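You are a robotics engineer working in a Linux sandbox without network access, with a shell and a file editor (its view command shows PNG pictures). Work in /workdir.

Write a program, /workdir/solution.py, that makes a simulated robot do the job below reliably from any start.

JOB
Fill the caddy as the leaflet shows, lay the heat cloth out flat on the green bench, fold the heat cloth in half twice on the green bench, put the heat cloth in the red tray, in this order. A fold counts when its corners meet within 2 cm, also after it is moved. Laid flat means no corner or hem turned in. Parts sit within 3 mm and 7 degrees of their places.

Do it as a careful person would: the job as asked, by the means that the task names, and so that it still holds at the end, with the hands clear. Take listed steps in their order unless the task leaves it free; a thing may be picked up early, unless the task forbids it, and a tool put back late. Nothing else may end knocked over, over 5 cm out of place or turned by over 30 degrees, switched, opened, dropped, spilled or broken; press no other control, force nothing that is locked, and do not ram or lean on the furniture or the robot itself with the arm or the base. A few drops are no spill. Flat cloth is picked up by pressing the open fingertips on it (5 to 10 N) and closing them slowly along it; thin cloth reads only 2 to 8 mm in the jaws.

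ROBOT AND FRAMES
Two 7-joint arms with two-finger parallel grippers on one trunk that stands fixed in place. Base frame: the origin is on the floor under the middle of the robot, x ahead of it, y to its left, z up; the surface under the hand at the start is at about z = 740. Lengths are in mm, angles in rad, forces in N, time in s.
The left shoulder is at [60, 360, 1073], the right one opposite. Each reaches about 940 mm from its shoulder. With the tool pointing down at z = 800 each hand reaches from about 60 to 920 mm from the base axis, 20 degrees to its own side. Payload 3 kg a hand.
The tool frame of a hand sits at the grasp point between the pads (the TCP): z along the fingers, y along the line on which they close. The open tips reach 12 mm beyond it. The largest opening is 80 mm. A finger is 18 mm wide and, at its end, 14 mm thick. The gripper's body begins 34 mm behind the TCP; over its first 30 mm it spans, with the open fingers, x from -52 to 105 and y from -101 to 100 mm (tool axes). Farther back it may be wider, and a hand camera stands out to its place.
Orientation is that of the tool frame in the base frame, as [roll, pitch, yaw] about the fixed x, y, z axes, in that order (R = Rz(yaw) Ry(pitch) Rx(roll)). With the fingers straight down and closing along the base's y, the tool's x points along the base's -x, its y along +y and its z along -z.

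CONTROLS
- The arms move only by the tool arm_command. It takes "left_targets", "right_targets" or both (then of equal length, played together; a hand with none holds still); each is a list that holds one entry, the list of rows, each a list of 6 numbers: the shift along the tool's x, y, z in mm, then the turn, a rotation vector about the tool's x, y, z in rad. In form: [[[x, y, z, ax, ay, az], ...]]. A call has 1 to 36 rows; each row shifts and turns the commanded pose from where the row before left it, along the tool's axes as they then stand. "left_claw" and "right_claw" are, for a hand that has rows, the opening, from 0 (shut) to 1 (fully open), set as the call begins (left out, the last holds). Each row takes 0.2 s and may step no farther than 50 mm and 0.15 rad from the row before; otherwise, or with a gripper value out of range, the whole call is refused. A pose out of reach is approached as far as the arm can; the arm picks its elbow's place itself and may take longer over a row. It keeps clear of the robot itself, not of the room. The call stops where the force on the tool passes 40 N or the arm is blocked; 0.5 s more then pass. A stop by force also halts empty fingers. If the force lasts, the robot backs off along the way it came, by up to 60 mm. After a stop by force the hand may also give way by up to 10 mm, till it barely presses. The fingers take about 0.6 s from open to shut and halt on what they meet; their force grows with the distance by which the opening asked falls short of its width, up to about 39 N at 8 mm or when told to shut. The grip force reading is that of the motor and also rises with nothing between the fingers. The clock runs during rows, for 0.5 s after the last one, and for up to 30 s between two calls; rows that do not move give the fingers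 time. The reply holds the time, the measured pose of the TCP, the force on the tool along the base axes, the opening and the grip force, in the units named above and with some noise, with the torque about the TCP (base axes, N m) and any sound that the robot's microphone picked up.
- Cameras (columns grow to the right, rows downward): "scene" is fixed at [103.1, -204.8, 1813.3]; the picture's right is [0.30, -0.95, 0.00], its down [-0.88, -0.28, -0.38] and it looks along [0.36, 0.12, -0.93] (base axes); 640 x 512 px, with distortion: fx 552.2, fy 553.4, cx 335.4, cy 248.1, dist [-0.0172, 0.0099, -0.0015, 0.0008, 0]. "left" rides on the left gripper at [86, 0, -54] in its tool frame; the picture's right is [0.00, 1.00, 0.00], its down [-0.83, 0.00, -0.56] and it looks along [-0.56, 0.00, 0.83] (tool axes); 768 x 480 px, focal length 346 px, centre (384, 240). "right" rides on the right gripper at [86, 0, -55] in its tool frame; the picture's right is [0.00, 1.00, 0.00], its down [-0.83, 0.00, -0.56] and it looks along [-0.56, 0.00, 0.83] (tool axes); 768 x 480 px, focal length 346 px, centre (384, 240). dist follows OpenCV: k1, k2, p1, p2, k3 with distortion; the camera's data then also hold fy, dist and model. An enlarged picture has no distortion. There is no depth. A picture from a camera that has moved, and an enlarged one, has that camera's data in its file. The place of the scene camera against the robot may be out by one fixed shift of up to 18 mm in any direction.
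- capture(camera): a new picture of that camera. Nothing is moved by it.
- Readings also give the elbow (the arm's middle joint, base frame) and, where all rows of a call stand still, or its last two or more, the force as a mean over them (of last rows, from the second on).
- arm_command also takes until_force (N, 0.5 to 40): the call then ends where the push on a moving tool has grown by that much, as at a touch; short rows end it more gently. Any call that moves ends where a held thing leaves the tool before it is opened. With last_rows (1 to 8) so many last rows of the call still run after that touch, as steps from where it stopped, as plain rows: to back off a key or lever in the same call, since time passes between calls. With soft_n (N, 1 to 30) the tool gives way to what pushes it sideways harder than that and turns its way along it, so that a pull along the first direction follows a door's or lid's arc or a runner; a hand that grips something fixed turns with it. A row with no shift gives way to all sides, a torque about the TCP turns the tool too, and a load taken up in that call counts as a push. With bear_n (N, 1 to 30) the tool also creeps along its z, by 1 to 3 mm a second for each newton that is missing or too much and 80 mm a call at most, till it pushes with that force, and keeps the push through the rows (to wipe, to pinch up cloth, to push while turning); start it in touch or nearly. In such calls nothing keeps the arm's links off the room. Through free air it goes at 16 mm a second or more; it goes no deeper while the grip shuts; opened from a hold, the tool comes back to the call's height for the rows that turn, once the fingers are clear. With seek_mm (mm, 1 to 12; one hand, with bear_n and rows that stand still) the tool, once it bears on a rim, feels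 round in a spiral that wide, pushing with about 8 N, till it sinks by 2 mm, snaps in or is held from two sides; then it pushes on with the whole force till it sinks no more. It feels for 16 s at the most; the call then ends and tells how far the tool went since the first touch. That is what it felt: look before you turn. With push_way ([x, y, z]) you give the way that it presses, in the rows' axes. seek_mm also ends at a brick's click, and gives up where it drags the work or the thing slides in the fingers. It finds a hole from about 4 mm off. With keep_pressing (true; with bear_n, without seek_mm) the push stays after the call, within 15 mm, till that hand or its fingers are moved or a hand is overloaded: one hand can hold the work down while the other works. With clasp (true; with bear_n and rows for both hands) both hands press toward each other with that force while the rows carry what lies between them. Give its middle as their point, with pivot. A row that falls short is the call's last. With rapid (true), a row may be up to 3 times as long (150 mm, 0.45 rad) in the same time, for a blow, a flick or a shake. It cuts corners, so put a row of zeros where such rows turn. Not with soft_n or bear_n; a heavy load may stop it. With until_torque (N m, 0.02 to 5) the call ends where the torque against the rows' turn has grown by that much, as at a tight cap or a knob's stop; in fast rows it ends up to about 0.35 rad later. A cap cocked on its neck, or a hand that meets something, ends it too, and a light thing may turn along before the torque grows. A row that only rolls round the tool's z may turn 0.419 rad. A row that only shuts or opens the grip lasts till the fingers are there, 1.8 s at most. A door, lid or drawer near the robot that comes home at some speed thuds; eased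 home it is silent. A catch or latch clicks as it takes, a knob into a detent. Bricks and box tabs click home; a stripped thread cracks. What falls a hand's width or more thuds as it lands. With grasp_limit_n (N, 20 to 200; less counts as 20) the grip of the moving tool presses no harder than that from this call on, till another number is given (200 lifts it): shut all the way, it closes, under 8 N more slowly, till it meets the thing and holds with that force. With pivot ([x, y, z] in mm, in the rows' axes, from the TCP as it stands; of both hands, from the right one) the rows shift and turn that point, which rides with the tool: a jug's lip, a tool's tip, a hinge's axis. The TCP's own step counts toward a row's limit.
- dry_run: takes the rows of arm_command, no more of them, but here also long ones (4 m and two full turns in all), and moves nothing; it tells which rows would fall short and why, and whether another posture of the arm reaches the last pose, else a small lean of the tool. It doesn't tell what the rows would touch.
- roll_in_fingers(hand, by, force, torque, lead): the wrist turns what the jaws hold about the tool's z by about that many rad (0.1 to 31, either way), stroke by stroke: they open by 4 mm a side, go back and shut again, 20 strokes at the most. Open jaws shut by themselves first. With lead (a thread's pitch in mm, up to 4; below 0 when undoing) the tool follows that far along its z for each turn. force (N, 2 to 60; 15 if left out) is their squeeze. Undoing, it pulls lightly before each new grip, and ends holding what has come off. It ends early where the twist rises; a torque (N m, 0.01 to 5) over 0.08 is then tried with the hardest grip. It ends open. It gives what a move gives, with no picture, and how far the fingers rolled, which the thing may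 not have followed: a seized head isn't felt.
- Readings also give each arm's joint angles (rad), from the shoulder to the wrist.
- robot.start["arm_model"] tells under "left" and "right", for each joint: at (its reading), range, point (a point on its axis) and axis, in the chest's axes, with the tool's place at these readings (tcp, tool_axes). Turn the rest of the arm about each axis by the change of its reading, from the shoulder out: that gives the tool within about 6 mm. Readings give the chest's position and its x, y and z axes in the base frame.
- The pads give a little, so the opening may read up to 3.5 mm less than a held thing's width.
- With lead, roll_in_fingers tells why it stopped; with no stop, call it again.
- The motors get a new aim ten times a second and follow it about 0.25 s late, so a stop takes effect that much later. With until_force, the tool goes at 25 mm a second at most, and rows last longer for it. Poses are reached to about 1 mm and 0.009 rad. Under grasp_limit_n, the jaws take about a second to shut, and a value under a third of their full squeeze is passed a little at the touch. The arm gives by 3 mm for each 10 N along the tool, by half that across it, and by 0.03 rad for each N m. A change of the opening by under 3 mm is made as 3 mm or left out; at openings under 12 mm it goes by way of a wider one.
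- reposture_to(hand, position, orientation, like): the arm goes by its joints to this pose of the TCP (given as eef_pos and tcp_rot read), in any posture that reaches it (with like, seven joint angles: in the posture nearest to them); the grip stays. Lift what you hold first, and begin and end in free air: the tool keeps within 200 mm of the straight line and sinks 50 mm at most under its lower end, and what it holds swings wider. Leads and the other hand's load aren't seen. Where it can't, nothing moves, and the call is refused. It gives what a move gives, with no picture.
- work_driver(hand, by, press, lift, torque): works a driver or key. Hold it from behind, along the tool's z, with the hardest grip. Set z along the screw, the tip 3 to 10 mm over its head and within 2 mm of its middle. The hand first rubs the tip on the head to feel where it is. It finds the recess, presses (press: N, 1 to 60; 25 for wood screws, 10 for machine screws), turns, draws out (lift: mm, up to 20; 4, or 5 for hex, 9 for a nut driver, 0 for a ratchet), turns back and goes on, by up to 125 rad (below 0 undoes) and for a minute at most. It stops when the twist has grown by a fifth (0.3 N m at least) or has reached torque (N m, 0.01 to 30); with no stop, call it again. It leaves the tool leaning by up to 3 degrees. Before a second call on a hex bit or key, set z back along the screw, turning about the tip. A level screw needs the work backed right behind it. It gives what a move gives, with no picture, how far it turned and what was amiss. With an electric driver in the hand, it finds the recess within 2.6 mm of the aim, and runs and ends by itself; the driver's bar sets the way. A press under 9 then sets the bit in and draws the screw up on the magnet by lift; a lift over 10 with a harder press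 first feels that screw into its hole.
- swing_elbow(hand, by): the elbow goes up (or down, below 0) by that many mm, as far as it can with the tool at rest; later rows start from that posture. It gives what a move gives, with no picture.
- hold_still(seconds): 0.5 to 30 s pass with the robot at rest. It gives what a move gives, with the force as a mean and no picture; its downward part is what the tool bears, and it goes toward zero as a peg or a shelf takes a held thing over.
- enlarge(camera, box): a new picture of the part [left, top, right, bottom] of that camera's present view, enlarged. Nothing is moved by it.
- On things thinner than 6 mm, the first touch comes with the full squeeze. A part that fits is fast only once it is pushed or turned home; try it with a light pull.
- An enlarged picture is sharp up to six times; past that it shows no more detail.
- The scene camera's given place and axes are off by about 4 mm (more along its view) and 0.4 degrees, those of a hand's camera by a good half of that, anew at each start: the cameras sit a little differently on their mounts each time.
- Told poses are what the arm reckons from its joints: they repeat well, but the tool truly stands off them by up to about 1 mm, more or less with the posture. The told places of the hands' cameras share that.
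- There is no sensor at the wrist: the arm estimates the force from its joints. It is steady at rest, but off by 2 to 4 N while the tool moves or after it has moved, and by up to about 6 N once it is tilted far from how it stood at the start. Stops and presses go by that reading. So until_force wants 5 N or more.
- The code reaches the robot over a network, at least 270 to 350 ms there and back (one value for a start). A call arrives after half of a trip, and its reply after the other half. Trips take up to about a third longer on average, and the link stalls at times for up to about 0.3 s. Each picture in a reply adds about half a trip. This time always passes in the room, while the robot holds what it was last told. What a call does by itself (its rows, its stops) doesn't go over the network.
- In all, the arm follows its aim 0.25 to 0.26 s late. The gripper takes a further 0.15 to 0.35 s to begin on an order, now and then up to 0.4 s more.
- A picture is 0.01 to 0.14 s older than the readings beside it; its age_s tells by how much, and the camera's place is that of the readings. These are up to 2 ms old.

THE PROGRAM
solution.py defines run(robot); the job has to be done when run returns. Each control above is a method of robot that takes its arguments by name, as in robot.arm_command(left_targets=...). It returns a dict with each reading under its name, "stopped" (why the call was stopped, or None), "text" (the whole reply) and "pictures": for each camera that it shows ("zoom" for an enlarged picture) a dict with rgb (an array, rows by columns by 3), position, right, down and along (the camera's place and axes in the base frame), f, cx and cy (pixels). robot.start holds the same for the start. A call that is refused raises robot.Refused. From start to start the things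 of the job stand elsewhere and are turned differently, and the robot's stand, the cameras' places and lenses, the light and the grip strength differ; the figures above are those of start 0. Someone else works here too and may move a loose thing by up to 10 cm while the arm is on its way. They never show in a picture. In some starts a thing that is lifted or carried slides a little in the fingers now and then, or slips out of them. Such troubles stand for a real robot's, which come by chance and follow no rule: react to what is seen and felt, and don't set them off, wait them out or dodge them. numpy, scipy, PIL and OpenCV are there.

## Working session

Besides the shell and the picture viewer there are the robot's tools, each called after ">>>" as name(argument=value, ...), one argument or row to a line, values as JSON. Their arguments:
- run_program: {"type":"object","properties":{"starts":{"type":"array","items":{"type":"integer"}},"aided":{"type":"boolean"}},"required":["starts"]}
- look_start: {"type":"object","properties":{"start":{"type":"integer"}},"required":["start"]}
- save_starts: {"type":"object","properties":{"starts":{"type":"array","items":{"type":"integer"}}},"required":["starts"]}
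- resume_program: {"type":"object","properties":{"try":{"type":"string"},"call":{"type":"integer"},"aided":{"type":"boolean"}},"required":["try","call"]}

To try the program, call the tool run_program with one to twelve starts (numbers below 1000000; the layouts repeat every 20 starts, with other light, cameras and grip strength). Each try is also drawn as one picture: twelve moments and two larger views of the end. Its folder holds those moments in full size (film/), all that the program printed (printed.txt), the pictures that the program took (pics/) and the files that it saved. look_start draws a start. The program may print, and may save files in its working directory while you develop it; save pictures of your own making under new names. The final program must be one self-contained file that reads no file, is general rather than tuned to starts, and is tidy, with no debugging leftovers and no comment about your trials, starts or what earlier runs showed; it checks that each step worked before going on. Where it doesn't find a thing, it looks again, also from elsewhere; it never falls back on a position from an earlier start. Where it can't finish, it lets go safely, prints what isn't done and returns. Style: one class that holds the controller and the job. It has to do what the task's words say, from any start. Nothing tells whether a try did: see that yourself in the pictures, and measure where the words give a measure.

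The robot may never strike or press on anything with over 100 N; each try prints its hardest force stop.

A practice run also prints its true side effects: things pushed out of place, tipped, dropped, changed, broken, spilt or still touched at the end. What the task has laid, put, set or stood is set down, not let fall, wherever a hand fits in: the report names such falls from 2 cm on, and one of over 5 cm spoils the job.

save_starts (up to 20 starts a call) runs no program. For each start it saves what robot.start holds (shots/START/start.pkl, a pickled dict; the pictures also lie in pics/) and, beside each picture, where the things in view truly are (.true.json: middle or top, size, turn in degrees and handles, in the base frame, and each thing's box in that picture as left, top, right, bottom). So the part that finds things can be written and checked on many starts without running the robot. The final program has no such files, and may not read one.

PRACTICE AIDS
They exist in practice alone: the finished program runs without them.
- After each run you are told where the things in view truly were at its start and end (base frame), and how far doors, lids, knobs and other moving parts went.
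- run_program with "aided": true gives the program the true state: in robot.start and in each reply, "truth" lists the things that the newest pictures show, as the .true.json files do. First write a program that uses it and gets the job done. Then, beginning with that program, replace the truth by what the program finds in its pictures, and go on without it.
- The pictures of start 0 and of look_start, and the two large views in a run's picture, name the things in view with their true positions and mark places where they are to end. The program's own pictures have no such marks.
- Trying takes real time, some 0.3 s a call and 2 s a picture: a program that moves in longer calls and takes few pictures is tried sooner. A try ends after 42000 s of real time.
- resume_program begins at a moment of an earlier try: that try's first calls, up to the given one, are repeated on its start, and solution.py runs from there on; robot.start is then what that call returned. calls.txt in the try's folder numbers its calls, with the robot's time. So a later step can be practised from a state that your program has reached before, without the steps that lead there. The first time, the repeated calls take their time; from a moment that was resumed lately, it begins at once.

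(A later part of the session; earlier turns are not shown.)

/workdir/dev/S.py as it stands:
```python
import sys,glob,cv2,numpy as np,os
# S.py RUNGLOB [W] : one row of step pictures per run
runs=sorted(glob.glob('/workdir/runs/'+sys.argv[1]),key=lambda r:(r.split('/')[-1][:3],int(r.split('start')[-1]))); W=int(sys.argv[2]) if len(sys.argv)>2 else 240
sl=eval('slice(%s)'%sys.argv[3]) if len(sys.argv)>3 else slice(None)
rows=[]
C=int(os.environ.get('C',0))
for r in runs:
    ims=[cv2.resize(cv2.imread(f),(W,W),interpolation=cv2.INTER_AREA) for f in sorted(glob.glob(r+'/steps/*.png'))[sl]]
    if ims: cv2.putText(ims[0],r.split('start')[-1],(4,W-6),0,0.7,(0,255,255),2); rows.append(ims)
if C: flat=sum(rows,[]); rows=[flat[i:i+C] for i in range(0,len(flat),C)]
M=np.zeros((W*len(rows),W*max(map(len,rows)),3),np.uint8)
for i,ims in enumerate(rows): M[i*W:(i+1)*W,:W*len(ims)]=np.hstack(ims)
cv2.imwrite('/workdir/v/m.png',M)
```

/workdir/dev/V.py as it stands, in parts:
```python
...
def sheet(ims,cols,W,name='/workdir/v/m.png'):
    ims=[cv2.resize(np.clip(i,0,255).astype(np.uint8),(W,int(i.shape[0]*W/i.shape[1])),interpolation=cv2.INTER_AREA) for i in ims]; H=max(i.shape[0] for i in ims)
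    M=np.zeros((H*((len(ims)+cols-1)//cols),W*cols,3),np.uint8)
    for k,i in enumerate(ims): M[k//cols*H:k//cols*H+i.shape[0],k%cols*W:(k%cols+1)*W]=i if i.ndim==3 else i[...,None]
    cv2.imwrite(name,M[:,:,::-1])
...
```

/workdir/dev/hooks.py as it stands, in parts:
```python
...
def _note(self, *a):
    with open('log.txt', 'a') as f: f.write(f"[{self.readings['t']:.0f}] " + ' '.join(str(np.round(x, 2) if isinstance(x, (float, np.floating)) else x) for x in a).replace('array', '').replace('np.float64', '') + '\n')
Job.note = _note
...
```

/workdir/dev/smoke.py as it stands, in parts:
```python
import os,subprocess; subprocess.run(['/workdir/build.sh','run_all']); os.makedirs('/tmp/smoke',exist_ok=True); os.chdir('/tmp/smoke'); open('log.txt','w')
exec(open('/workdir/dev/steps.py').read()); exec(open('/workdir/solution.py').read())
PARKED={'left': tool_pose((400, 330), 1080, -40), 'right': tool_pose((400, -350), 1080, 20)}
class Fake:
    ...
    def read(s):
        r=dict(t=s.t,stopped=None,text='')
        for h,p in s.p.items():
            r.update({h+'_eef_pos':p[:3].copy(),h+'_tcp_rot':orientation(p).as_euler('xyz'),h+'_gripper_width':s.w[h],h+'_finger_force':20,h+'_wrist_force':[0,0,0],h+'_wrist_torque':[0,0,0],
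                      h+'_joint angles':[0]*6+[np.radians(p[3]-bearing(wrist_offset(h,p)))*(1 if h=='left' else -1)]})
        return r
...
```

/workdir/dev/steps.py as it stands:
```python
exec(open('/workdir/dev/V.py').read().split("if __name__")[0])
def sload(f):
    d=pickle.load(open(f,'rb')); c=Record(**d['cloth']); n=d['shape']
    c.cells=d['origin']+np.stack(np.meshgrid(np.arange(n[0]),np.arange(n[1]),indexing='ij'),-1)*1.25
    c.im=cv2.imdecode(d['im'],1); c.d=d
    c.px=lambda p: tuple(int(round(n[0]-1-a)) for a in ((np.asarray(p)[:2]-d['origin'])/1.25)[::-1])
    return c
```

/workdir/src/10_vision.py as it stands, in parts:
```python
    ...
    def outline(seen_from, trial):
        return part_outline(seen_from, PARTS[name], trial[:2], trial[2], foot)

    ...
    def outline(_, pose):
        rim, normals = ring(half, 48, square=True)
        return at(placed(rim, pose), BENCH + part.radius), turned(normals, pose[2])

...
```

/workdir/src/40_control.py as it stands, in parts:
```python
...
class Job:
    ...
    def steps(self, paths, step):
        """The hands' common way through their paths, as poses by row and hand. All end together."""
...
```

>>> run_program(
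  starts=[118,119,121,120,124,126,127,128,129,130,131,132],
  aided=true,
)

```text
start 118: the program ran to its end; ended at 2601 s after 997 calls; force stops 10, the hardest at 134 N; side effects: kit tray was pushed out of place; picture: runs/088_start118/film.png
truly, at the start (base frame, mm): wooden caddy middle [499.0, 246.0, 757.0], turned -61.0 degrees; green stringer tube middle [542.0, 391.0, 797.0], turned -92.0 degrees; red stringer tube middle [613.0, 414.0, 797.0], turned -76.0 degrees; blue stringer tube middle [666.0, 189.0, 797.0], turned -113.0 degrees; black stringer tube middle [646.0, 279.0, 797.0], turned -71.0 degrees; short candle middle [447.0, 481.0, 779.0], turned -109.0 degrees; short candle middle [404.0, 381.0, 779.0], turned -57.0 degrees; candle block middle [334.0, 321.0, 765.0], turned -173.0 degrees; glue bottle middle [351.0, 153.0, 784.0], turned 48.0 degrees; heat cloth middle [537.0, 56.0, 761.0], its own corners [[473.0, 131.0, 751.0], [480.0, -6.0, 741.0], [583.0, -83.0, 741.0], [626.0, 169.0, 742.0]], 35% lying open; green bench top [620.0, 43.0, 740.0], turned 90.0 degrees; kit tray top [490.0, -335.0, 744.0], turned -90.0 degrees; leaflet middle [811.0, 290.0, 873.0], turned -91.0 degrees; red tray middle [490.0, -335.0, 755.0], turned -90.0 degrees
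truly, at the end (base frame, mm): wooden caddy middle [542.0, 254.0, 757.0], turned -39.0 degrees; green stringer tube middle [609.0, 236.0, 805.0], turned -64.0 degrees; red stringer tube middle [510.0, 315.0, 805.0], turned -54.0 degrees; blue stringer tube middle [576.0, 262.0, 805.0], turned -93.0 degrees; black stringer tube middle [543.0, 289.0, 805.0], turned -50.0 degrees; short candle middle [477.0, 270.0, 787.0], turned -89.0 degrees; short candle middle [508.0, 245.0, 787.0], turned -78.0 degrees; candle block middle [538.0, 220.0, 773.0], turned -129.0 degrees; glue bottle middle [571.0, 194.0, 792.0], turned 72.0 degrees; heat cloth middle [522.0, -56.0, 743.0], its own corners [[391.0, -248.0, 747.0], [342.0, 74.0, 747.0], [653.0, 134.0, 751.0], [701.0, -176.0, 750.0]], 93% lying open; green bench top [620.0, 43.0, 740.0], turned 90.0 degrees; kit tray top [491.0, -421.0, 744.0], turned -90.0 degrees; leaflet middle [811.0, 290.0, 873.0], turned -91.0 degrees

start 119: the program ran to its end; ended at 3044 s after 1208 calls; force stops 5, the hardest at 74 N; side effects: none; picture: runs/088_start119/film.png
truly, at the start (base frame, mm): wooden caddy middle [578.0, 426.0, 757.0], turned 76.0 degrees; green stringer tube middle [776.0, 330.0, 797.0], turned -57.0 degrees; red stringer tube middle [631.0, 206.0, 797.0], turned -79.0 degrees; blue stringer tube middle [681.0, 282.0, 797.0], turned -117.0 degrees; black stringer tube middle [722.0, 161.0, 797.0], turned -107.0 degrees; short candle middle [415.0, 391.0, 779.0], turned -85.0 degrees; short candle middle [462.0, 390.0, 779.0], turned -52.0 degrees; candle block middle [571.0, 244.0, 765.0], turned -140.0 degrees; glue bottle middle [776.0, 179.0, 784.0], turned 174.0 degrees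; heat cloth middle [570.0, -36.0, 760.0], its own corners [[539.0, 56.0, 749.0], [489.0, -58.0, 742.0], [560.0, -187.0, 741.0], [682.0, 15.0, 741.0]], 32% lying open; green bench top [720.0, -7.0, 740.0], turned 90.0 degrees; kit tray top [590.0, -385.0, 744.0], turned -90.0 degrees; red tray middle [590.0, -385.0, 755.0], turned -90.0 degrees
truly, at the end (base frame, mm): wooden caddy middle [576.0, 423.0, 757.0], turned 75.0 degrees; red stringer tube middle [533.0, 369.0, 805.0], turned -78.0 degrees; black stringer tube middle [545.0, 409.0, 805.0], turned -107.0 degrees; short candle middle [588.0, 358.0, 787.0], turned -83.0 degrees; short candle middle [598.0, 397.0, 787.0], turned 88.0 degrees; candle block middle [608.0, 434.0, 773.0], turned -104.0 degrees; heat cloth middle [575.0, 13.0, 742.0], its own corners [[745.0, -146.0, 741.0], [717.0, 173.0, 741.0], [428.0, 171.0, 763.0], [423.0, -147.0, 765.0]], 95% lying open; green bench top [720.0, -7.0, 740.0], turned 90.0 degrees; kit tray top [590.0, -385.0, 744.0], turned -90.0 degrees; red tray middle [590.0, -385.0, 755.0], turned -90.0 degrees

start 121: the program ran to its end; ended at 713 s after 327 calls; force stops 0; side effects: none; picture: runs/088_start121/film.png
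truly, at the start (base frame, mm): wooden caddy middle [622.0, 442.0, 757.0], turned 170.0 degrees; green stringer tube middle [615.0, 309.0, 797.0], turned -89.0 degrees; red stringer tube middle [674.0, 297.0, 797.0], turned -68.0 degrees; blue stringer tube middle [591.0, 164.0, 797.0], turned -65.0 degrees; black stringer tube middle [718.0, 58.0, 797.0], turned -79.0 degrees; short candle middle [504.0, 272.0, 779.0], turned -123.0 degrees; short candle middle [383.0, 342.0, 779.0], turned -121.0 degrees; candle block middle [603.0, 235.0, 765.0], turned 101.0 degrees; glue bottle middle [425.0, 175.0, 784.0], turned -49.0 degrees; heat cloth middle [546.0, -106.0, 760.0], its own corners [[539.0, -5.0, 741.0], [491.0, -136.0, 753.0], [505.0, -260.0, 762.0], [667.0, -60.0, 741.0]], 37% lying open; green bench top [670.0, -57.0, 740.0], turned 90.0 degrees; kit tray top [540.0, -435.0, 744.0], turned -90.0 degrees; leaflet middle [867.0, 215.0, 873.0], turned -89.0 degrees; red tray middle [540.0, -435.0, 755.0], turned -90.0 degrees
truly, at the end (base frame, mm): wooden caddy middle [627.0, 441.0, 757.0], turned 169.0 degrees; green stringer tube middle [560.0, 426.0, 805.0], turned -92.0 degrees; red stringer tube middle [683.0, 401.0, 805.0], turned -69.0 degrees; blue stringer tube middle [601.0, 418.0, 805.0], turned -66.0 degrees; black stringer tube middle [642.0, 409.0, 805.0], turned -81.0 degrees; short candle middle [651.0, 464.0, 787.0], turned -101.0 degrees; short candle middle [691.0, 457.0, 787.0], turned -123.0 degrees; candle block middle [614.0, 472.0, 773.0], turned 169.0 degrees; glue bottle middle [574.0, 480.0, 792.0], turned -51.0 degrees; heat cloth middle [533.0, -434.0, 748.0], its own corners [[597.0, -346.0, 745.0], [605.0, -350.0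, 750.0], [615.0, -351.0, 748.0], [607.0, -349.0, 746.0]], 26% lying open; green bench top [670.0, -57.0, 740.0], turned 90.0 degrees; kit tray top [540.0, -435.0, 744.0], turned -90.0 degrees; red tray middle [540.0, -435.0, 755.0], turned -90.0 degrees

start 120: the program ran to its end; ended at 2152 s after 857 calls; force stops 4, the hardest at 50 N; side effects: none; picture: runs/088_start120/film.png
truly, at the start (base frame, mm): wooden caddy middle [434.0, 250.0, 757.0], turned 25.0 degrees; green stringer tube middle [587.0, 342.0, 797.0], turned -83.0 degrees; red stringer tube middle [608.0, 216.0, 797.0], turned -75.0 degrees; blue stringer tube middle [428.0, 53.0, 797.0], turned -102.0 degrees; black stringer tube middle [591.0, 126.0, 797.0], turned -124.0 degrees; short candle middle [283.0, 350.0, 779.0], turned -97.0 degrees; short candle middle [257.0, 141.0, 779.0], turned -62.0 degrees; candle block middle [532.0, 37.0, 765.0], turned -132.0 degrees; glue bottle middle [347.0, -111.0, 784.0], turned 85.0 degrees; heat cloth middle [491.0, -115.0, 759.0], its own corners [[451.0, -11.0, 741.0], [424.0, -156.0, 753.0], [492.0, -268.0, 753.0], [606.0, -71.0, 741.0]], 37% lying open; green bench top [570.0, -107.0, 740.0], turned 90.0 degrees; kit tray top [440.0, -485.0, 744.0], turned -90.0 degrees; leaflet middle [771.0, 85.0, 873.0], turned -80.0 degrees; red tray middle [440.0, -485.0, 755.0], turned -90.0 degrees
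truly, at the end (base frame, mm): wooden caddy middle [431.0, 247.0, 757.0], turned 24.0 degrees; green stringer tube middle [477.0, 298.0, 805.0], turned -83.0 degrees; red stringer tube middle [362.0, 247.0, 805.0], turned -75.0 degrees; blue stringer tube middle [439.0, 281.0, 805.0], turned -104.0 degrees; black stringer tube middle [400.0, 264.0, 805.0], turned -125.0 degrees; short candle middle [388.0, 197.0, 787.0], turned -126.0 degrees; short candle middle [426.0, 213.0, 787.0], turned -66.0 degrees; candle block middle [460.0, 229.0, 773.0], turned -155.0 degrees; glue bottle middle [497.0, 245.0, 792.0], turned 84.0 degrees; heat cloth middle [477.0, -123.0, 742.0], its own corners [[372.0, -338.0, 745.0], [275.0, -18.0, 743.0], [568.0, 85.0, 749.0], [678.0, -221.0, 756.0]], 95% lying open; green bench top [570.0, -107.0, 740.0], turned 90.0 degrees; kit tray top [440.0, -485.0, 744.0], turned -90.0 degrees; leaflet middle [771.0, 85.0, 873.0], turned -80.0 degrees; red tray middle [440.0, -485.0, 755.0], turned -90.0 degrees

start 124: the program ran to its end; ended at 2748 s after 1129 calls; force stops 1, the hardest at 54 N; side effects: kit tray was pushed out of place; picture: runs/088_start124/film.png
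truly, at the start (base frame, mm): wooden caddy middle [451.0, 182.0, 757.0], turned 85.0 degrees; green stringer tube middle [710.0, 236.0, 797.0], turned -69.0 degrees; red stringer tube middle [616.0, 190.0, 797.0], turned -118.0 degrees; blue stringer tube middle [639.0, 237.0, 797.0], turned -107.0 degrees; black stringer tube middle [556.0, 89.0, 797.0], turned -58.0 degrees; short candle middle [382.0, 335.0, 779.0], turned -106.0 degrees; short candle middle [522.0, 311.0, 779.0], turned -74.0 degrees; candle block middle [358.0, 236.0, 765.0], turned 84.0 degrees; glue bottle middle [470.0, 465.0, 784.0], turned 47.0 degrees; heat cloth middle [550.0, -50.0, 760.0], its own corners [[518.0, 44.0, 748.0], [477.0, -81.0, 742.0], [569.0, -206.0, 741.0], [650.0, 25.0, 741.0]], 32% lying open; green bench top [670.0, -57.0, 740.0], turned 90.0 degrees; kit tray top [540.0, -435.0, 744.0], turned -90.0 degrees; red tray middle [540.0, -435.0, 755.0], turned -90.0 degrees; leaflet middle [847.0, 226.0, 873.0], turned -92.0 degrees
truly, at the end (base frame, mm): wooden caddy middle [451.0, 181.0, 757.0], turned 85.0 degrees; green stringer tube middle [428.0, 246.0, 805.0], turned -69.0 degrees; red stringer tube middle [418.0, 120.0, 805.0], turned -118.0 degrees; blue stringer tube middle [425.0, 204.0, 805.0], turned -106.0 degrees; black stringer tube middle [422.0, 163.0, 805.0], turned -59.0 degrees; short candle middle [477.0, 160.0, 787.0], turned -135.0 degrees; short candle middle [473.0, 119.0, 787.0], turned -72.0 degrees; candle block middle [480.0, 197.0, 773.0], turned 85.0 degrees; glue bottle middle [485.0, 239.0, 792.0], turned 47.0 degrees; heat cloth middle [537.0, -192.0, 742.0], its own corners [[354.0, -40.0, 744.0], [398.0, -371.0, 747.0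], [720.0, -338.0, 751.0], [685.0, -26.0, 753.0]], 95% lying open; green bench top [670.0, -57.0, 740.0], turned 90.0 degrees; kit tray top [541.0, -523.0, 744.0], turned -90.0 degrees; red tray middle [541.0, -523.0, 755.0], turned -90.0 degrees; leaflet middle [847.0, 226.0, 873.0], turned -92.0 degrees

start 126: the program ran to its end; ended at 874 s after 384 calls; force stops 0; side effects: none; picture: runs/088_start126/film.png
truly, at the start (base frame, mm): wooden caddy middle [446.0, 227.0, 757.0], turned -84.0 degrees; green stringer tube middle [590.0, 392.0, 797.0], turned -123.0 degrees; red stringer tube middle [572.0, 202.0, 797.0], turned -84.0 degrees; blue stringer tube middle [609.0, 295.0, 797.0], turned -84.0 degrees; black stringer tube middle [630.0, 222.0, 797.0], turned -128.0 degrees; short candle middle [398.0, 441.0, 779.0], turned -66.0 degrees; short candle middle [311.0, 361.0, 779.0], turned -79.0 degrees; candle block middle [589.0, 520.0, 765.0], turned -144.0 degrees; glue bottle middle [323.0, 151.0, 784.0], turned 113.0 degrees; heat cloth middle [581.0, -35.0, 758.0], its own corners [[565.0, 28.0, 741.0], [535.0, -104.0, 752.0], [598.0, -187.0, 741.0], [690.0, 72.0, 741.0]], 37% lying open; green bench top [620.0, -7.0, 740.0], turned 90.0 degrees; kit tray top [490.0, -385.0, 744.0], turned -90.0 degrees; leaflet middle [806.0, 272.0, 873.0], turned -97.0 degrees; red tray middle [490.0, -385.0, 755.0], turned -90.0 degrees
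truly, at the end (base frame, mm): wooden caddy middle [445.0, 228.0, 757.0], turned -84.0 degrees; green stringer tube middle [480.0, 169.0, 805.0], turned -121.0 degrees; red stringer tube middle [466.0, 295.0, 805.0], turned -83.0 degrees; blue stringer tube middle [475.0, 211.0, 805.0], turned -84.0 degrees; black stringer tube middle [471.0, 253.0, 805.0], turned -128.0 degrees; short candle middle [415.0, 244.0, 787.0], turned -122.0 degrees; short candle middle [411.0, 286.0, 787.0], turned 142.0 degrees; candle block middle [420.0, 207.0, 773.0], turned -174.0 degrees; glue bottle middle [424.0, 167.0, 792.0], turned 114.0 degrees; heat cloth middle [490.0, -391.0, 748.0], its own corners [[575.0, -317.0, 748.0], [570.0, -311.0, 746.0], [565.0, -309.0, 745.0], [569.0, -311.0, 753.0]], 26% lying open; green bench top [620.0, -7.0, 740.0], turned 90.0 degrees; kit tray top [489.0, -388.0, 744.0], turned -90.0 degrees; red tray middle [489.0, -388.0, 755.0], turned -90.0 degrees

start 127: the program ran to its end; ended at 1384 s after 549 calls; force stops 5, the hardest at 62 N; side effects: kit tray was pushed out of place; picture: runs/088_start127/film.png
truly, at the start (base frame, mm): wooden caddy middle [425.0, 160.0, 757.0], turned -64.0 degrees; green stringer tube middle [485.0, 374.0, 797.0], turned -62.0 degrees; red stringer tube middle [593.0, 285.0, 797.0], turned -114.0 degrees; blue stringer tube middle [574.0, 229.0, 797.0], turned -60.0 degrees; black stringer tube middle [553.0, 113.0, 797.0], turned -92.0 degrees; short candle middle [424.0, 359.0, 779.0], turned -79.0 degrees; short candle middle [279.0, 314.0, 779.0], turned -125.0 degrees; candle block middle [618.0, 75.0, 765.0], turned 82.0 degrees; glue bottle middle [507.0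, 304.0, 784.0], turned 15.0 degrees; heat cloth middle [498.0, -114.0, 763.0], its own corners [[503.0, -33.0, 741.0], [423.0, -134.0, 741.0], [492.0, -257.0, 741.0], [569.0, -38.0, 741.0]], 26% lying open; green bench top [570.0, -57.0, 740.0], turned 90.0 degrees; kit tray top [440.0, -435.0, 744.0], turned -90.0 degrees; leaflet middle [774.0, 292.0, 873.0], turned -85.0 degrees; red tray middle [440.0, -435.0, 755.0], turned -90.0 degrees
truly, at the end (base frame, mm): wooden caddy middle [433.0, 174.0, 757.0], turned -74.0 degrees; green stringer tube middle [478.0, 122.0, 805.0], turned -74.0 degrees; red stringer tube middle [443.0, 243.0, 805.0], turned -126.0 degrees; blue stringer tube middle [466.0, 162.0, 805.0], turned -74.0 degrees; black stringer tube middle [454.0, 202.0, 805.0], turned -100.0 degrees; short candle middle [401.0, 185.0, 787.0], turned -81.0 degrees; short candle middle [390.0, 224.0, 787.0], turned 134.0 degrees; candle block middle [412.0, 148.0, 773.0], turned 106.0 degrees; glue bottle middle [423.0, 109.0, 792.0], turned 2.0 degrees; heat cloth middle [514.0, -136.0, 742.0], its own corners [[719.0, -242.0, 751.0], [407.0, -340.0, 753.0], [307.0, -37.0, 755.0], [616.0, 70.0, 753.0]], 98% lying open; green bench top [570.0, -57.0, 740.0], turned 90.0 degrees; kit tray top [440.0, -524.0, 744.0], turned -90.0 degrees; red tray middle [440.0, -524.0, 755.0], turned -90.0 degrees; leaflet middle [774.0, 292.0, 873.0], turned -85.0 degrees

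start 128: the program ran to its end; ended at 1403 s after 584 calls; force stops 1, the hardest at 40 N; side effects: none; picture: runs/088_start128/film.png
truly, at the start (base frame, mm): wooden caddy middle [492.0, 326.0, 757.0], turned -89.0 degrees; green stringer tube middle [668.0, 486.0, 797.0], turned -87.0 degrees; red stringer tube middle [720.0, 428.0, 797.0], turned -87.0 degrees; blue stringer tube middle [665.0, 399.0, 797.0], turned -61.0 degrees; black stringer tube middle [650.0, 316.0, 797.0], turned -108.0 degrees; short candle middle [440.0, 580.0, 779.0], turned -115.0 degrees; short candle middle [352.0, 464.0, 779.0], turned -64.0 degrees; candle block middle [693.0, 231.0, 765.0], turned -144.0 degrees; glue bottle middle [551.0, 538.0, 784.0], turned -169.0 degrees; heat cloth middle [561.0, 25.0, 758.0], its own corners [[534.0, 115.0, 741.0], [492.0, -28.0, 741.0], [585.0, -119.0, 741.0], [669.0, 106.0, 741.0]], 33% lying open; green bench top [670.0, 93.0, 740.0], turned 90.0 degrees; kit tray top [540.0, -285.0, 744.0], turned -90.0 degrees; red tray middle [540.0, -285.0, 755.0], turned -90.0 degrees; leaflet middle [862.0, 405.0, 873.0], turned -86.0 degrees
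truly, at the end (base frame, mm): wooden caddy middle [492.0, 339.0, 757.0], turned -92.0 degrees; green stringer tube middle [519.0, 275.0, 805.0], turned -89.0 degrees; red stringer tube middle [523.0, 401.0, 805.0], turned -89.0 degrees; blue stringer tube middle [520.0, 317.0, 805.0], turned -65.0 degrees; black stringer tube middle [522.0, 359.0, 805.0], turned -110.0 degrees; short candle middle [466.0, 399.0, 787.0], turned -111.0 degrees; short candle middle [465.0, 359.0, 787.0], turned -156.0 degrees; candle block middle [465.0, 321.0, 773.0], turned 179.0 degrees; glue bottle middle [463.0, 280.0, 792.0], turned -176.0 degrees; heat cloth middle [544.0, -299.0, 748.0], its own corners [[631.0, -226.0, 751.0], [618.0, -242.0, 749.0], [638.0, -243.0, 755.0], [640.0, -245.0, 745.0]], 26% lying open; green bench top [670.0, 93.0, 740.0], turned 90.0 degrees; kit tray top [540.0, -285.0, 744.0], turned -90.0 degrees; red tray middle [540.0, -285.0, 755.0], turned -90.0 degrees

start 129: the program ran to its end; ended at 1511 s after 652 calls; force stops 3, the hardest at 73 N; side effects: none; picture: runs/088_start129/film.png
truly, at the start (base frame, mm): wooden caddy middle [580.0, 441.0, 757.0], turned 126.0 degrees; green stringer tube middle [741.0, 433.0, 797.0], turned -65.0 degrees; red stringer tube middle [730.0, 391.0, 797.0], turned -91.0 degrees; blue stringer tube middle [643.0, 192.0, 797.0], turned -107.0 degrees; black stringer tube middle [755.0, 119.0, 797.0], turned -72.0 degrees; short candle middle [447.0, 496.0, 779.0], turned -93.0 degrees; short candle middle [440.0, 378.0, 779.0], turned -80.0 degrees; candle block middle [577.0, 227.0, 765.0], turned -7.0 degrees; glue bottle middle [508.0, 84.0, 784.0], turned -35.0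 degrees; heat cloth middle [610.0, 59.0, 759.0], its own corners [[569.0, 108.0, 741.0], [542.0, 26.0, 744.0], [646.0, -66.0, 741.0], [699.0, 174.0, 741.0]], 32% lying open; green bench top [720.0, 43.0, 740.0], turned 90.0 degrees; kit tray top [590.0, -335.0, 744.0], turned -90.0 degrees; leaflet middle [911.0, 369.0, 873.0], turned -88.0 degrees; red tray middle [590.0, -335.0, 755.0], turned -90.0 degrees
truly, at the end (base frame, mm): wooden caddy middle [585.0, 440.0, 757.0], turned 124.0 degrees; green stringer tube middle [526.0, 476.0, 805.0], turned -65.0 degrees; red stringer tube middle [596.0, 372.0, 805.0], turned -92.0 degrees; blue stringer tube middle [549.0, 441.0, 805.0], turned -109.0 degrees; black stringer tube middle [573.0, 407.0, 805.0], turned -74.0 degrees; short candle middle [619.0, 440.0, 787.0], turned -141.0 degrees; short candle middle [641.0, 406.0, 787.0], turned -79.0 degrees; candle block middle [597.0, 472.0, 773.0], turned 34.0 degrees; glue bottle middle [574.0, 505.0, 792.0], turned 3.0 degrees; heat cloth middle [584.0, -334.0, 748.0], its own corners [[644.0, -243.0, 747.0], [659.0, -265.0, 772.0], [667.0, -253.0, 754.0], [662.0, -251.0, 745.0]], 27% lying open; green bench top [720.0, 43.0, 740.0], turned 90.0 degrees; kit tray top [590.0, -335.0, 744.0], turned -90.0 degrees; red tray middle [590.0, -335.0, 755.0], turned -90.0 degrees

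start 130: the program ran to its end; ended at 3973 s after 1557 calls; force stops 3, the hardest at 64 N; side effects: none; picture: runs/088_start130/film.png
truly, at the start (base frame, mm): wooden caddy middle [469.0, 394.0, 757.0], turned 88.0 degrees; green stringer tube middle [564.0, 405.0, 797.0], turned -91.0 degrees; red stringer tube middle [567.0, 348.0, 797.0], turned -87.0 degrees; blue stringer tube middle [515.0, 185.0, 797.0], turned -56.0 degrees; black stringer tube middle [507.0, 238.0, 797.0], turned -64.0 degrees; short candle middle [290.0, 385.0, 779.0], turned -112.0 degrees; short candle middle [366.0, 433.0, 779.0], turned -116.0 degrees; candle block middle [412.0, 204.0, 765.0], turned -146.0 degrees; glue bottle middle [269.0, 275.0, 784.0], turned 101.0 degrees; heat cloth middle [508.0, -64.0, 759.0], its own corners [[496.0, -3.0, 741.0], [446.0, -122.0, 747.0], [509.0, -206.0, 741.0], [565.0, 8.0, 741.0]], 30% lying open; green bench top [570.0, -7.0, 740.0], turned 90.0 degrees; kit tray top [440.0, -385.0, 744.0], turned -90.0 degrees; leaflet middle [709.0, 362.0, 873.0], turned -87.0 degrees
truly, at the end (base frame, mm): wooden caddy middle [468.0, 398.0, 757.0], turned 87.0 degrees; green stringer tube middle [442.0, 463.0, 805.0], turned -89.0 degrees; red stringer tube middle [436.0, 337.0, 805.0], turned -84.0 degrees; blue stringer tube middle [440.0, 421.0, 805.0], turned -48.0 degrees; black stringer tube middle [438.0, 379.0, 805.0], turned -63.0 degrees; short candle middle [493.0, 337.0, 787.0], turned -115.0 degrees; short candle middle [494.0, 378.0, 787.0], turned -115.0 degrees; candle block middle [497.0, 415.0, 773.0], turned 177.0 degrees; glue bottle middle [499.0, 458.0, 792.0], turned 149.0 degrees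; heat cloth middle [525.0, -51.0, 742.0], its own corners [[334.0, -181.0, 741.0], [659.0, -234.0, 754.0], [698.0, 86.0, 754.0], [403.0, 128.0, 741.0]], 94% lying open; green bench top [570.0, -7.0, 740.0], turned 90.0 degrees; kit tray top [440.0, -385.0, 744.0], turned -90.0 degrees; red tray middle [440.0, -385.0, 755.0], turned -90.0 degrees; leaflet middle [756.0, 372.0, 873.0], turned -77.0 degrees

start 131: the program ran to its end; ended at 1556 s after 635 calls; force stops 2, the hardest at 55 N; side effects: none; picture: runs/088_start131/film.png
truly, at the start (base frame, mm): wooden caddy middle [476.0, 293.0, 757.0], turned -123.0 degrees; green stringer tube middle [583.0, 456.0, 797.0], turned -56.0 degrees; red stringer tube middle [595.0, 357.0, 797.0], turned -89.0 degrees; blue stringer tube middle [632.0, 309.0, 797.0], turned -107.0 degrees; black stringer tube middle [658.0, 125.0, 797.0], turned -72.0 degrees; short candle middle [480.0, 460.0, 779.0], turned -117.0 degrees; short candle middle [384.0, 448.0, 779.0], turned -62.0 degrees; candle block middle [486.0, 511.0, 765.0], turned 169.0 degrees; glue bottle middle [303.0, 305.0, 784.0], turned 95.0 degrees; heat cloth middle [565.0, -33.0, 759.0], its own corners [[544.0, 47.0, 741.0], [512.0, -82.0, 743.0], [588.0, -185.0, 741.0], [664.0, 34.0, 741.0]], 37% lying open; green bench top [620.0, 43.0, 740.0], turned 90.0 degrees; kit tray top [490.0, -335.0, 744.0], turned -90.0 degrees; leaflet middle [787.0, 378.0, 873.0], turned -83.0 degrees; red tray middle [490.0, -335.0, 755.0], turned -90.0 degrees
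truly, at the end (base frame, mm): wooden caddy middle [481.0, 300.0, 757.0], turned -125.0 degrees; green stringer tube middle [467.0, 232.0, 805.0], turned -61.0 degrees; red stringer tube middle [540.0, 335.0, 805.0], turned -87.0 degrees; blue stringer tube middle [492.0, 266.0, 805.0], turned -108.0 degrees; black stringer tube middle [516.0, 301.0, 805.0], turned -73.0 degrees; short candle middle [469.0, 333.0, 787.0], turned -173.0 degrees; short candle middle [493.0, 365.0, 787.0], turned -66.0 degrees; candle block middle [446.0, 301.0, 773.0], turned 145.0 degrees; glue bottle middle [424.0, 267.0, 792.0], turned -40.0 degrees; heat cloth middle [520.0, -30.0, 742.0], its own corners [[342.0, 123.0, 743.0], [395.0, -177.0, 751.0], [690.0, -189.0, 741.0], [663.0, 133.0, 757.0]], 93% lying open; green bench top [620.0, 43.0, 740.0], turned 90.0 degrees; kit tray top [490.0, -335.0, 744.0], turned -90.0 degrees; red tray middle [490.0, -335.0, 755.0], turned -90.0 degrees

start 132: the program ran to its end; ended at 1017 s after 428 calls; force stops 2, the hardest at 49 N; side effects: none; picture: runs/088_start132/film.png
truly, at the start (base frame, mm): wooden caddy middle [473.0, 296.0, 757.0], turned -10.0 degrees; green stringer tube middle [582.0, 468.0, 797.0], turned -111.0 degrees; red stringer tube middle [610.0, 372.0, 797.0], turned -72.0 degrees; blue stringer tube middle [611.0, 309.0, 797.0], turned -105.0 degrees; black stringer tube middle [621.0, 246.0, 797.0], turned -100.0 degrees; short candle middle [458.0, 558.0, 779.0], turned -105.0 degrees; short candle middle [402.0, 422.0, 779.0], turned -64.0 degrees; candle block middle [449.0, 185.0, 765.0], turned 178.0 degrees; glue bottle middle [509.0, 158.0, 784.0], turned -104.0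 degrees; heat cloth middle [556.0, -5.0, 760.0], its own corners [[575.0, 80.0, 741.0], [473.0, -22.0, 741.0], [504.0, -140.0, 741.0], [664.0, 49.0, 769.0]], 31% lying open; green bench top [620.0, 43.0, 740.0], turned 90.0 degrees; kit tray top [490.0, -335.0, 744.0], turned -90.0 degrees; leaflet middle [751.0, 257.0, 873.0], turned -91.0 degrees; red tray middle [490.0, -335.0, 755.0], turned -90.0 degrees
truly, at the end (base frame, mm): wooden caddy middle [467.0, 296.0, 757.0], turned -11.0 degrees; green stringer tube middle [535.0, 312.0, 805.0], turned -112.0 degrees; red stringer tube middle [411.0, 336.0, 805.0], turned -74.0 degrees; blue stringer tube middle [494.0, 319.0, 805.0], turned -104.0 degrees; black stringer tube middle [452.0, 328.0, 805.0], turned -101.0 degrees; short candle middle [404.0, 280.0, 787.0], turned -102.0 degrees; short candle middle [443.0, 273.0, 787.0], turned -86.0 degrees; candle block middle [480.0, 265.0, 773.0], turned -11.0 degrees; glue bottle middle [522.0, 257.0, 792.0], turned -100.0 degrees; heat cloth middle [484.0, -330.0, 748.0], its own corners [[568.0, -252.0, 747.0], [558.0, -242.0, 746.0], [550.0, -242.0, 745.0], [555.0, -249.0, 749.0]], 26% lying open; green bench top [620.0, 43.0, 740.0], turned 90.0 degrees; kit tray top [491.0, -332.0, 744.0], turned -90.0 degrees; red tray middle [491.0, -332.0, 755.0], turned -90.0 degrees; leaflet middle [751.0, 257.0, 873.0], turned -91.0 degrees
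```

```bash
cd /workdir
for d in runs/088*; do echo "== ${d: -3} $(grep -c 'stroked' $d/log.txt) strokes $(grep -c "\] laid" $d/log.txt) lays; $(grep -c righting $d/log.txt) rightings"; grep "ATTEMPT\|FOLDED\|UNFIN\|Error\|quarter to\|drawn\|CADDY DONE\|halve to" $d/log.txt | sed 's/np.float64//g; s/array//g; s/  */ /g; s/\.[0-9]*//g; s/square.*ATTEMPT/ATT/; s/(\[\[.*\]\],//; s/quarter to.*lead/q/; s/halve to.*/h/' | tr -d "'" | cut -c1-90 | paste -sd'|' ; done
```

```text
== 118 12 strokes 20 lays; 0 rightings
[294] CADDY DONE|[374] ATT 0|[932] h|[1000] FOLDED 330 [165 195 226 324 ] [8 0 2 9] (, [7, 16])|[1000] ATT 1|[2600] UNFINISHED the cloth could not be laid flat
== 119 26 strokes 15 lays; 0 rightings
[265] CADDY DONE|[316] ATT 0|[544] h|[599] FOLDED 330 [159 173 336 338] [2 0 4 5] (, [9, 14])|[614] q 92 right [471 -34 754 182 22 0 ] [ 698 -174 758 -30 22 0 ]|[633] ATT 1|[903] h|[958] FOLDED 330 [166 172 340 342] [ 3 10 12 4] (, [12, 22])|[974] q 95 right [474 -33 754 185 22 0 ] [ 698 -174 758 -30 22 0 ]|[1030] FOLDED 165 [157 166 168 210] [19 1 7 19]  [67])|[1030] ATT 2|[1746] h|[1802] FOLDED 330 [168 170 336 337 ] [1 1 2 1 ] (, [4, 7])|[1815] q -79 right [481 -20 754 10 -22 0 ] [ 649 -129 758 75 -22 0 ]|[1872] FOLDED 165 [152 171 175 194] [20 6 22 17]  [37])|[1872] ATT 3|[3044] UNFINISHED the cloth could not be laid flat
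== 120 22 strokes 10 lays; 0 rightings
[340] CADDY DONE|[390] ATT 0|[882] h|[938] FOLDED 330 [166 169 326 346] [16 4 6 4]  [20, 75, 313, 325, 328, 342])|[951] q -74 right [572 -47 754 15 22 0 ] [ 538 -274 758 -30 22 0 ]|[969] ATT 1|[2152] UNFINISHED the cloth could not be laid flat
== 121 1 strokes 2 lays; 0 rightings
[250] CADDY DONE|[299] ATT 0|[527] h|[581] FOLDED 330 [167 170 332 345] [ 2 12 5 0] (, [8, 13])|[596] q 89 right [423 -68 754 179 22 0 ] [ 638 -214 758 -30 22 0 ]|[651] FOLDED 165 [160 169 170 186] [ 5 15 2 10]  [22])|[688] drawn True 3  [19]) [ 466 -504 763 90 0 0 ]|[711] FOLDED 165 [164 170 171 178] [1 1 0 4]  [19])
== 124 23 strokes 16 lays; 0 rightings
[245] CADDY DONE|[324] ATT 0|[576] h|[630] FOLDED 330 [165 178 334 356 ] [22 1 1 2] (, [22, 53])|[645] q 86 right [ 633 -157 754 176 -22 0 ] [ 647 -217 758 60 -22 0 ]|[662] ATT 1|[897] h|[952] FOLDED 330 [169 169 337 358] [ 8 22 11 1] (, [21, 32])|[952] ATT 2|[1399] h|[1454] FOLDED 330 [167 168 335 337] [1 1 4 5] (, [9, 10])|[1466] q -91 right [ 634 -146 754 -1 22 0 ] [ 658 -214 758 -30 22 0 ]|[1489] ATT 3|[2748] UNFINISHED the cloth could not be laid flat
== 126 3 strokes 2 lays; 0 rightings
[256] CADDY DONE|[335] ATT 0|[656] h|[710] FOLDED 330 [166 170 337 337] [0 2 3 1 ] (, [8, 10])|[723] q -82 right [596 -80 754 8 22 0 ] [ 619 -164 758 -15 22 0 ]|[800] FOLDED 165 [166 168 172 180] [4 3 2 9 ]  [16])|[844] drawn True 5  [13]) [ 418 -459 763 90 0 0 ]|[872] FOLDED 165 [167 170 172 177] [1 1 8 2]  [13])
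== 127 7 strokes 7 lays; 0 rightings
[277] CADDY DONE|[355] ATT 0|[1218] ATT 1|[1259] ATT 2|[1300] ATT 3|[1342] ATT 4|[1384] UNFINISHED the cloth is not folded and in the tray
== 128 11 strokes 3 lays; 0 rightings
[276] CADDY DONE|[327] ATT 0|[1144] ATT 1|[1204] h|[1274] FOLDED 330 [166 167 333 339] [6 2 1 4] (, [16, 23])|[1286] q 1 left [532 -54 754 -88 22 0 ] [ 629 -69 758 -105 22 0 ]|[1336] FOLDED 165 [160 164 181 183] [11 4 7 17]  [48])|[1378] drawn True 4  [23]) [ 466 -357 763 0 0 0 ]|[1400] FOLDED 165 [163 169 173 181] [ 1 9 12 2]  [23])
== 129 13 strokes 5 lays; 0 rightings
[266] CADDY DONE|[315] ATT 0|[961] h|[979] ATT 1|[1318] h|[1372] FOLDED 330 [168 168 334 342] [1 4 6 1] (, [7, 23])|[1387] q 89 right [465 10 754 179 22 0 ] [ 698 -114 758 -30 22 0 ]|[1446] FOLDED 165 [167 167 174 180] [3 3 2 8]  [33])|[1485] drawn True 4  [36]) [ 517 -405 763 90 0 0 ]|[1508] FOLDED 165 [165 166 177 179] [ 0 1 0 10]  [37])
== 130 37 strokes 23 lays; 0 rightings
[336] CADDY DONE|[387] ATT 0|[1211] h|[1230] ATT 1|[1769] h|[1824] ATT 2|[2587] h|[2646] FOLDED 330 [167 168 331 337] [2 0 0 3] (, [7, 10])|[2662] q 83 right [552 -56 754 173 -22 0 ] [ 527 -137 758 60 -22 0 ]|[2680] ATT 3|[3973] UNFINISHED the cloth could not be laid flat
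== 131 11 strokes 8 lays; 0 rightings
[319] CADDY DONE|[369] ATT 0|[1556] UNFINISHED the cloth could not be laid flat
== 132 3 strokes 3 lays; 0 rightings
[303] CADDY DONE|[383] ATT 0|[796] h|[852] FOLDED 330 [168 169 337 338] [9 2 0 1] (, [9, 9])|[867] q -88 right [560 -67 754 181 -22 0 ] [ 578 -134 758 150 -22 0 ]|[948] FOLDED 165 [166 169 170 183] [5 2 2 9]  [19])|[986] drawn True 3  [22]) [ 415 -402 763 90 0 0 ]|[1014] FOLDED 165 [166 169 174 178] [2 2 1 9]  [21])
```

```bash
cd /workdir && for d in runs/088*; do echo -n "${d: -3} $(date -r $d/views/001.pkl +%H:%M) $(date -r $d/log.txt +%H:%M) | "; done; echo; ls -la --time-style=full-iso runs/088_start118 | head; nproc; df -h /workdir | tail -1; C=10 python dev/S.py '088_start131' 160
```

```text
118 07:20 08:41 | 119 07:20 08:44 | 120 07:20 08:16 | 121 07:20 07:42 | 124 07:21 08:36 | 126 07:21 07:47 | 127 07:20 08:00 | 128 07:21 07:57 | 129 07:20 07:59 | 130 07:21 09:07 | 131 07:21 08:04 | 132 07:21 07:50 | 
total 1648
drwxr-xr-x   6 agent agent    4096 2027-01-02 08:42:16.184448505 +0000 .
drwxr-xr-x 162 agent agent    4096 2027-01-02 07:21:11.332243313 +0000 ..
-rw-r--r--   1 agent agent   23454 1970-01-01 00:00:00.000000000 +0000 calls.txt
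drwxr-xr-x   2 agent agent    4096 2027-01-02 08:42:15.964448496 +0000 film
-rw-r--r--   1 agent agent 1421785 1970-01-01 00:00:00.000000000 +0000 film.png
-rw-r--r--   1 agent agent   37702 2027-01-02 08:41:13.277743014 +0000 log.txt
drwxr-xr-x   2 agent agent   12288 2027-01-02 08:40:35.684005114 +0000 pics
-rw-r--r--   1 agent agent       0 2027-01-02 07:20:39.836754070 +0000 printed.txt
-rw-r--r--   1 agent agent  110653 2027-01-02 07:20:39.540623788 +0000 solution.py
2
/dev/vda        252G  8.7G   73G  11% /
```

View /workdir/v/m.png

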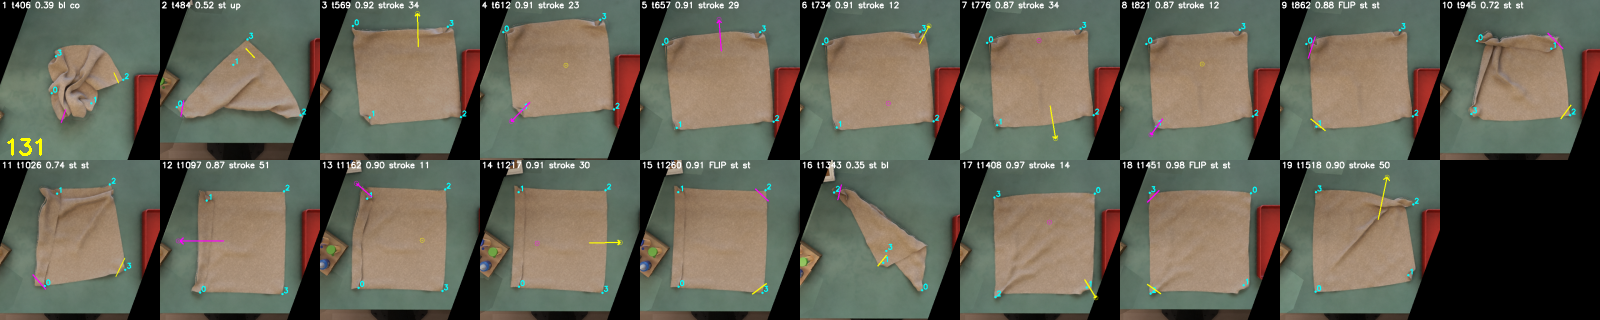

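```bash
cd /workdir && cat > dev/G.py <<'E'
# G.py W C run:start:a-b ... -> cropped montage of steps
import sys; exec(open('/workdir/dev/steps.py').read())
W,C=int(sys.argv[1]),int(sys.argv[2]); ims=[]
for a in sys.argv[3:]:
    r,s,n=a.split(':'); d=sorted(glob.glob(f'/workdir/runs/{r}_start{s}'))[-1]
    ns=[k for p in n.split(',') for k in (range(int(p.split('-')[0]),int(p.split('-')[1])+1) if '-' in p else [int(p)])]
    for k in ns:
        f=f'{d}/steps/{k:02d}.png'
        if not os.path.exists(f): ims.append(np.zeros((W,W,3))); continue
        im=cv2.imread(f)[...,::-1]; c=sload(f[:-3]+'pkl'); m=(c.outline.min(0)+c.outline.max(0))/2; x,y=c.px(m); h=int(os.environ.get('H',170))
        top=im[:26,:].copy(); im=np.pad(im,((200,200),(200,200),(0,0)))[y+200-h:y+200+h,x+200-h:x+200+h].copy()
        msk=(top.min(-1)>245)[:,:2*h]; im[:26][:,:msk.shape[1]][msk]=255
        cv2.putText(im,s,(4,2*h-6),0,0.7,(255,255,0),2); ims.append(im)
sheet(ims,C,W)
E
python dev/G.py 225 7 088:118:1-7 088:119:1-7 088:120:1-7 088:124:1-7 088:126:1-7 088:127:1-7
```

```text
(no output)
```

View /workdir/v/m.png

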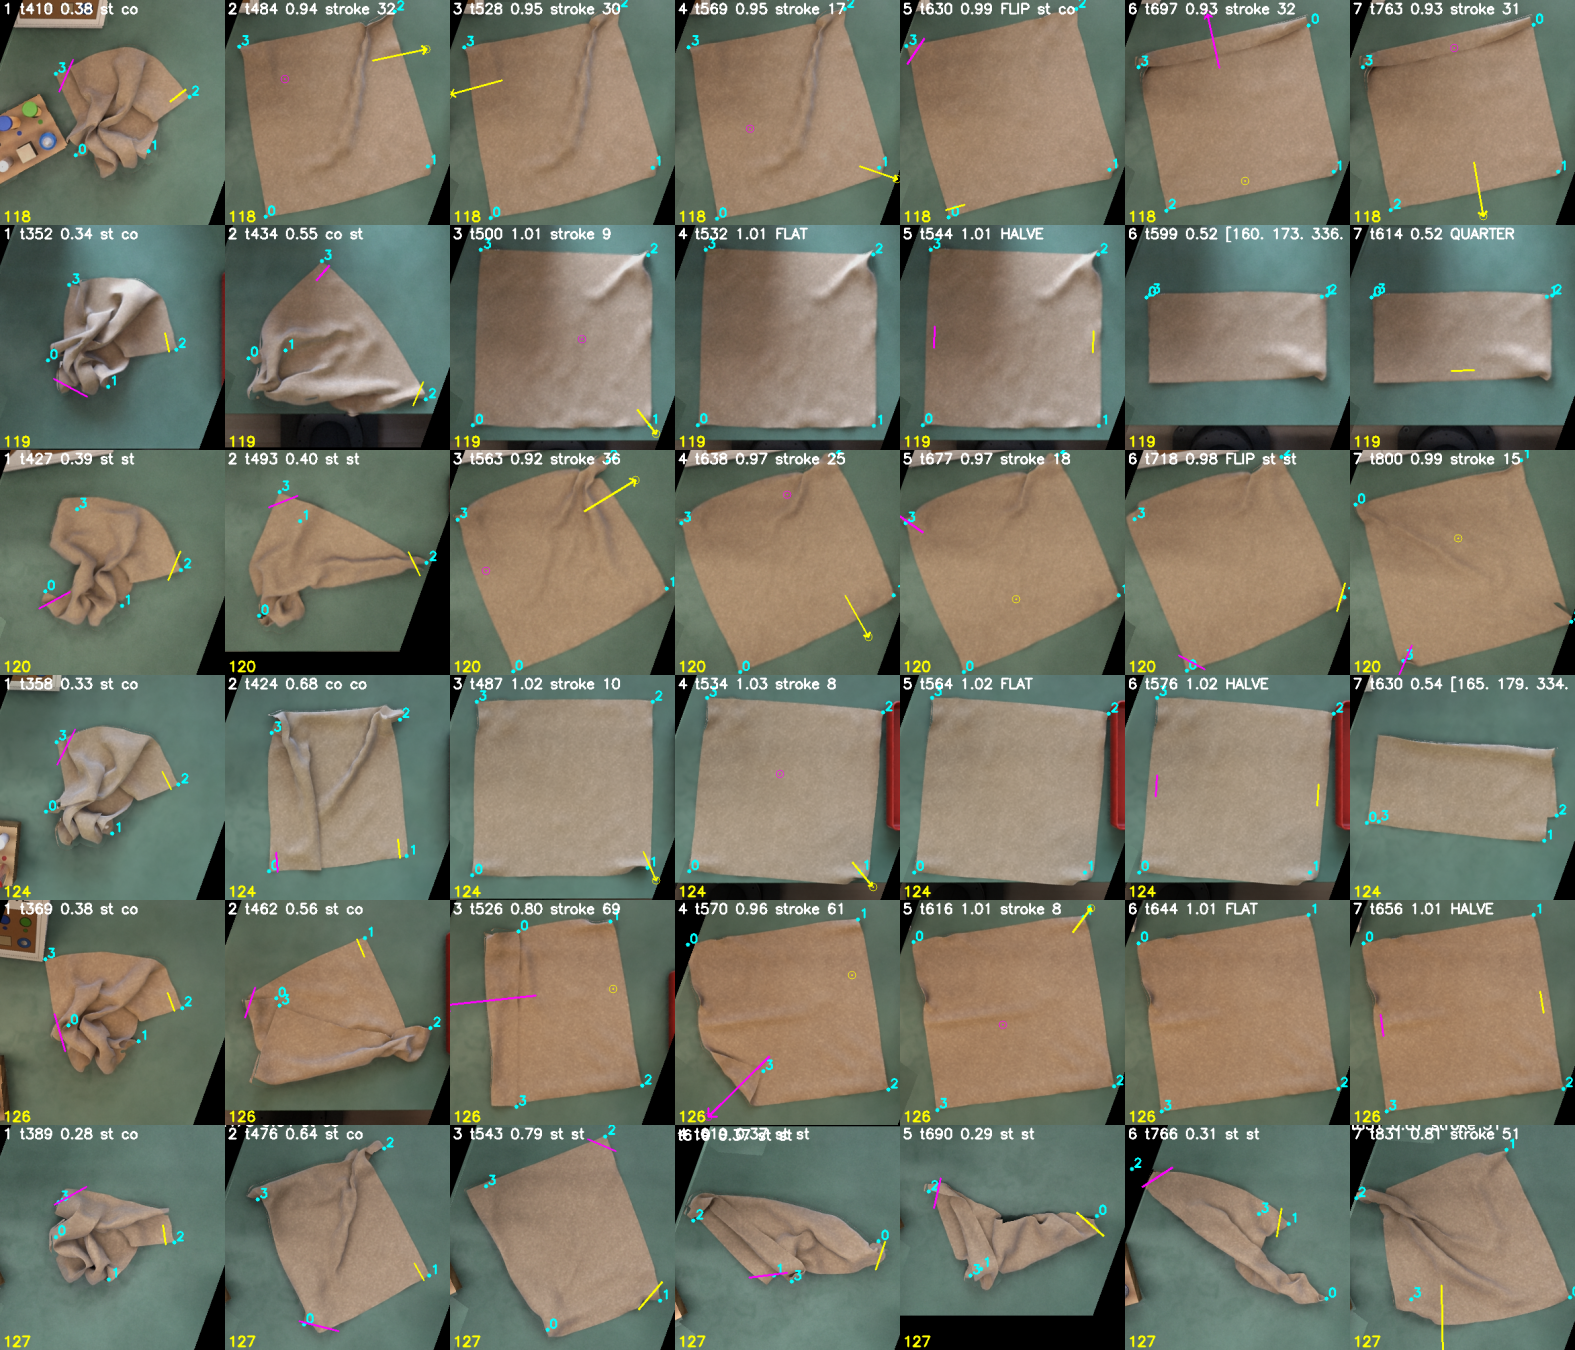

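```bash
cd /workdir && python dev/G.py 200 8 088:121:1-4 088:132:1-4 088:128:1-8 088:128:9-16 088:129:1-8 088:129:9-16 088:130:1-8
```

```text
(no output)
```

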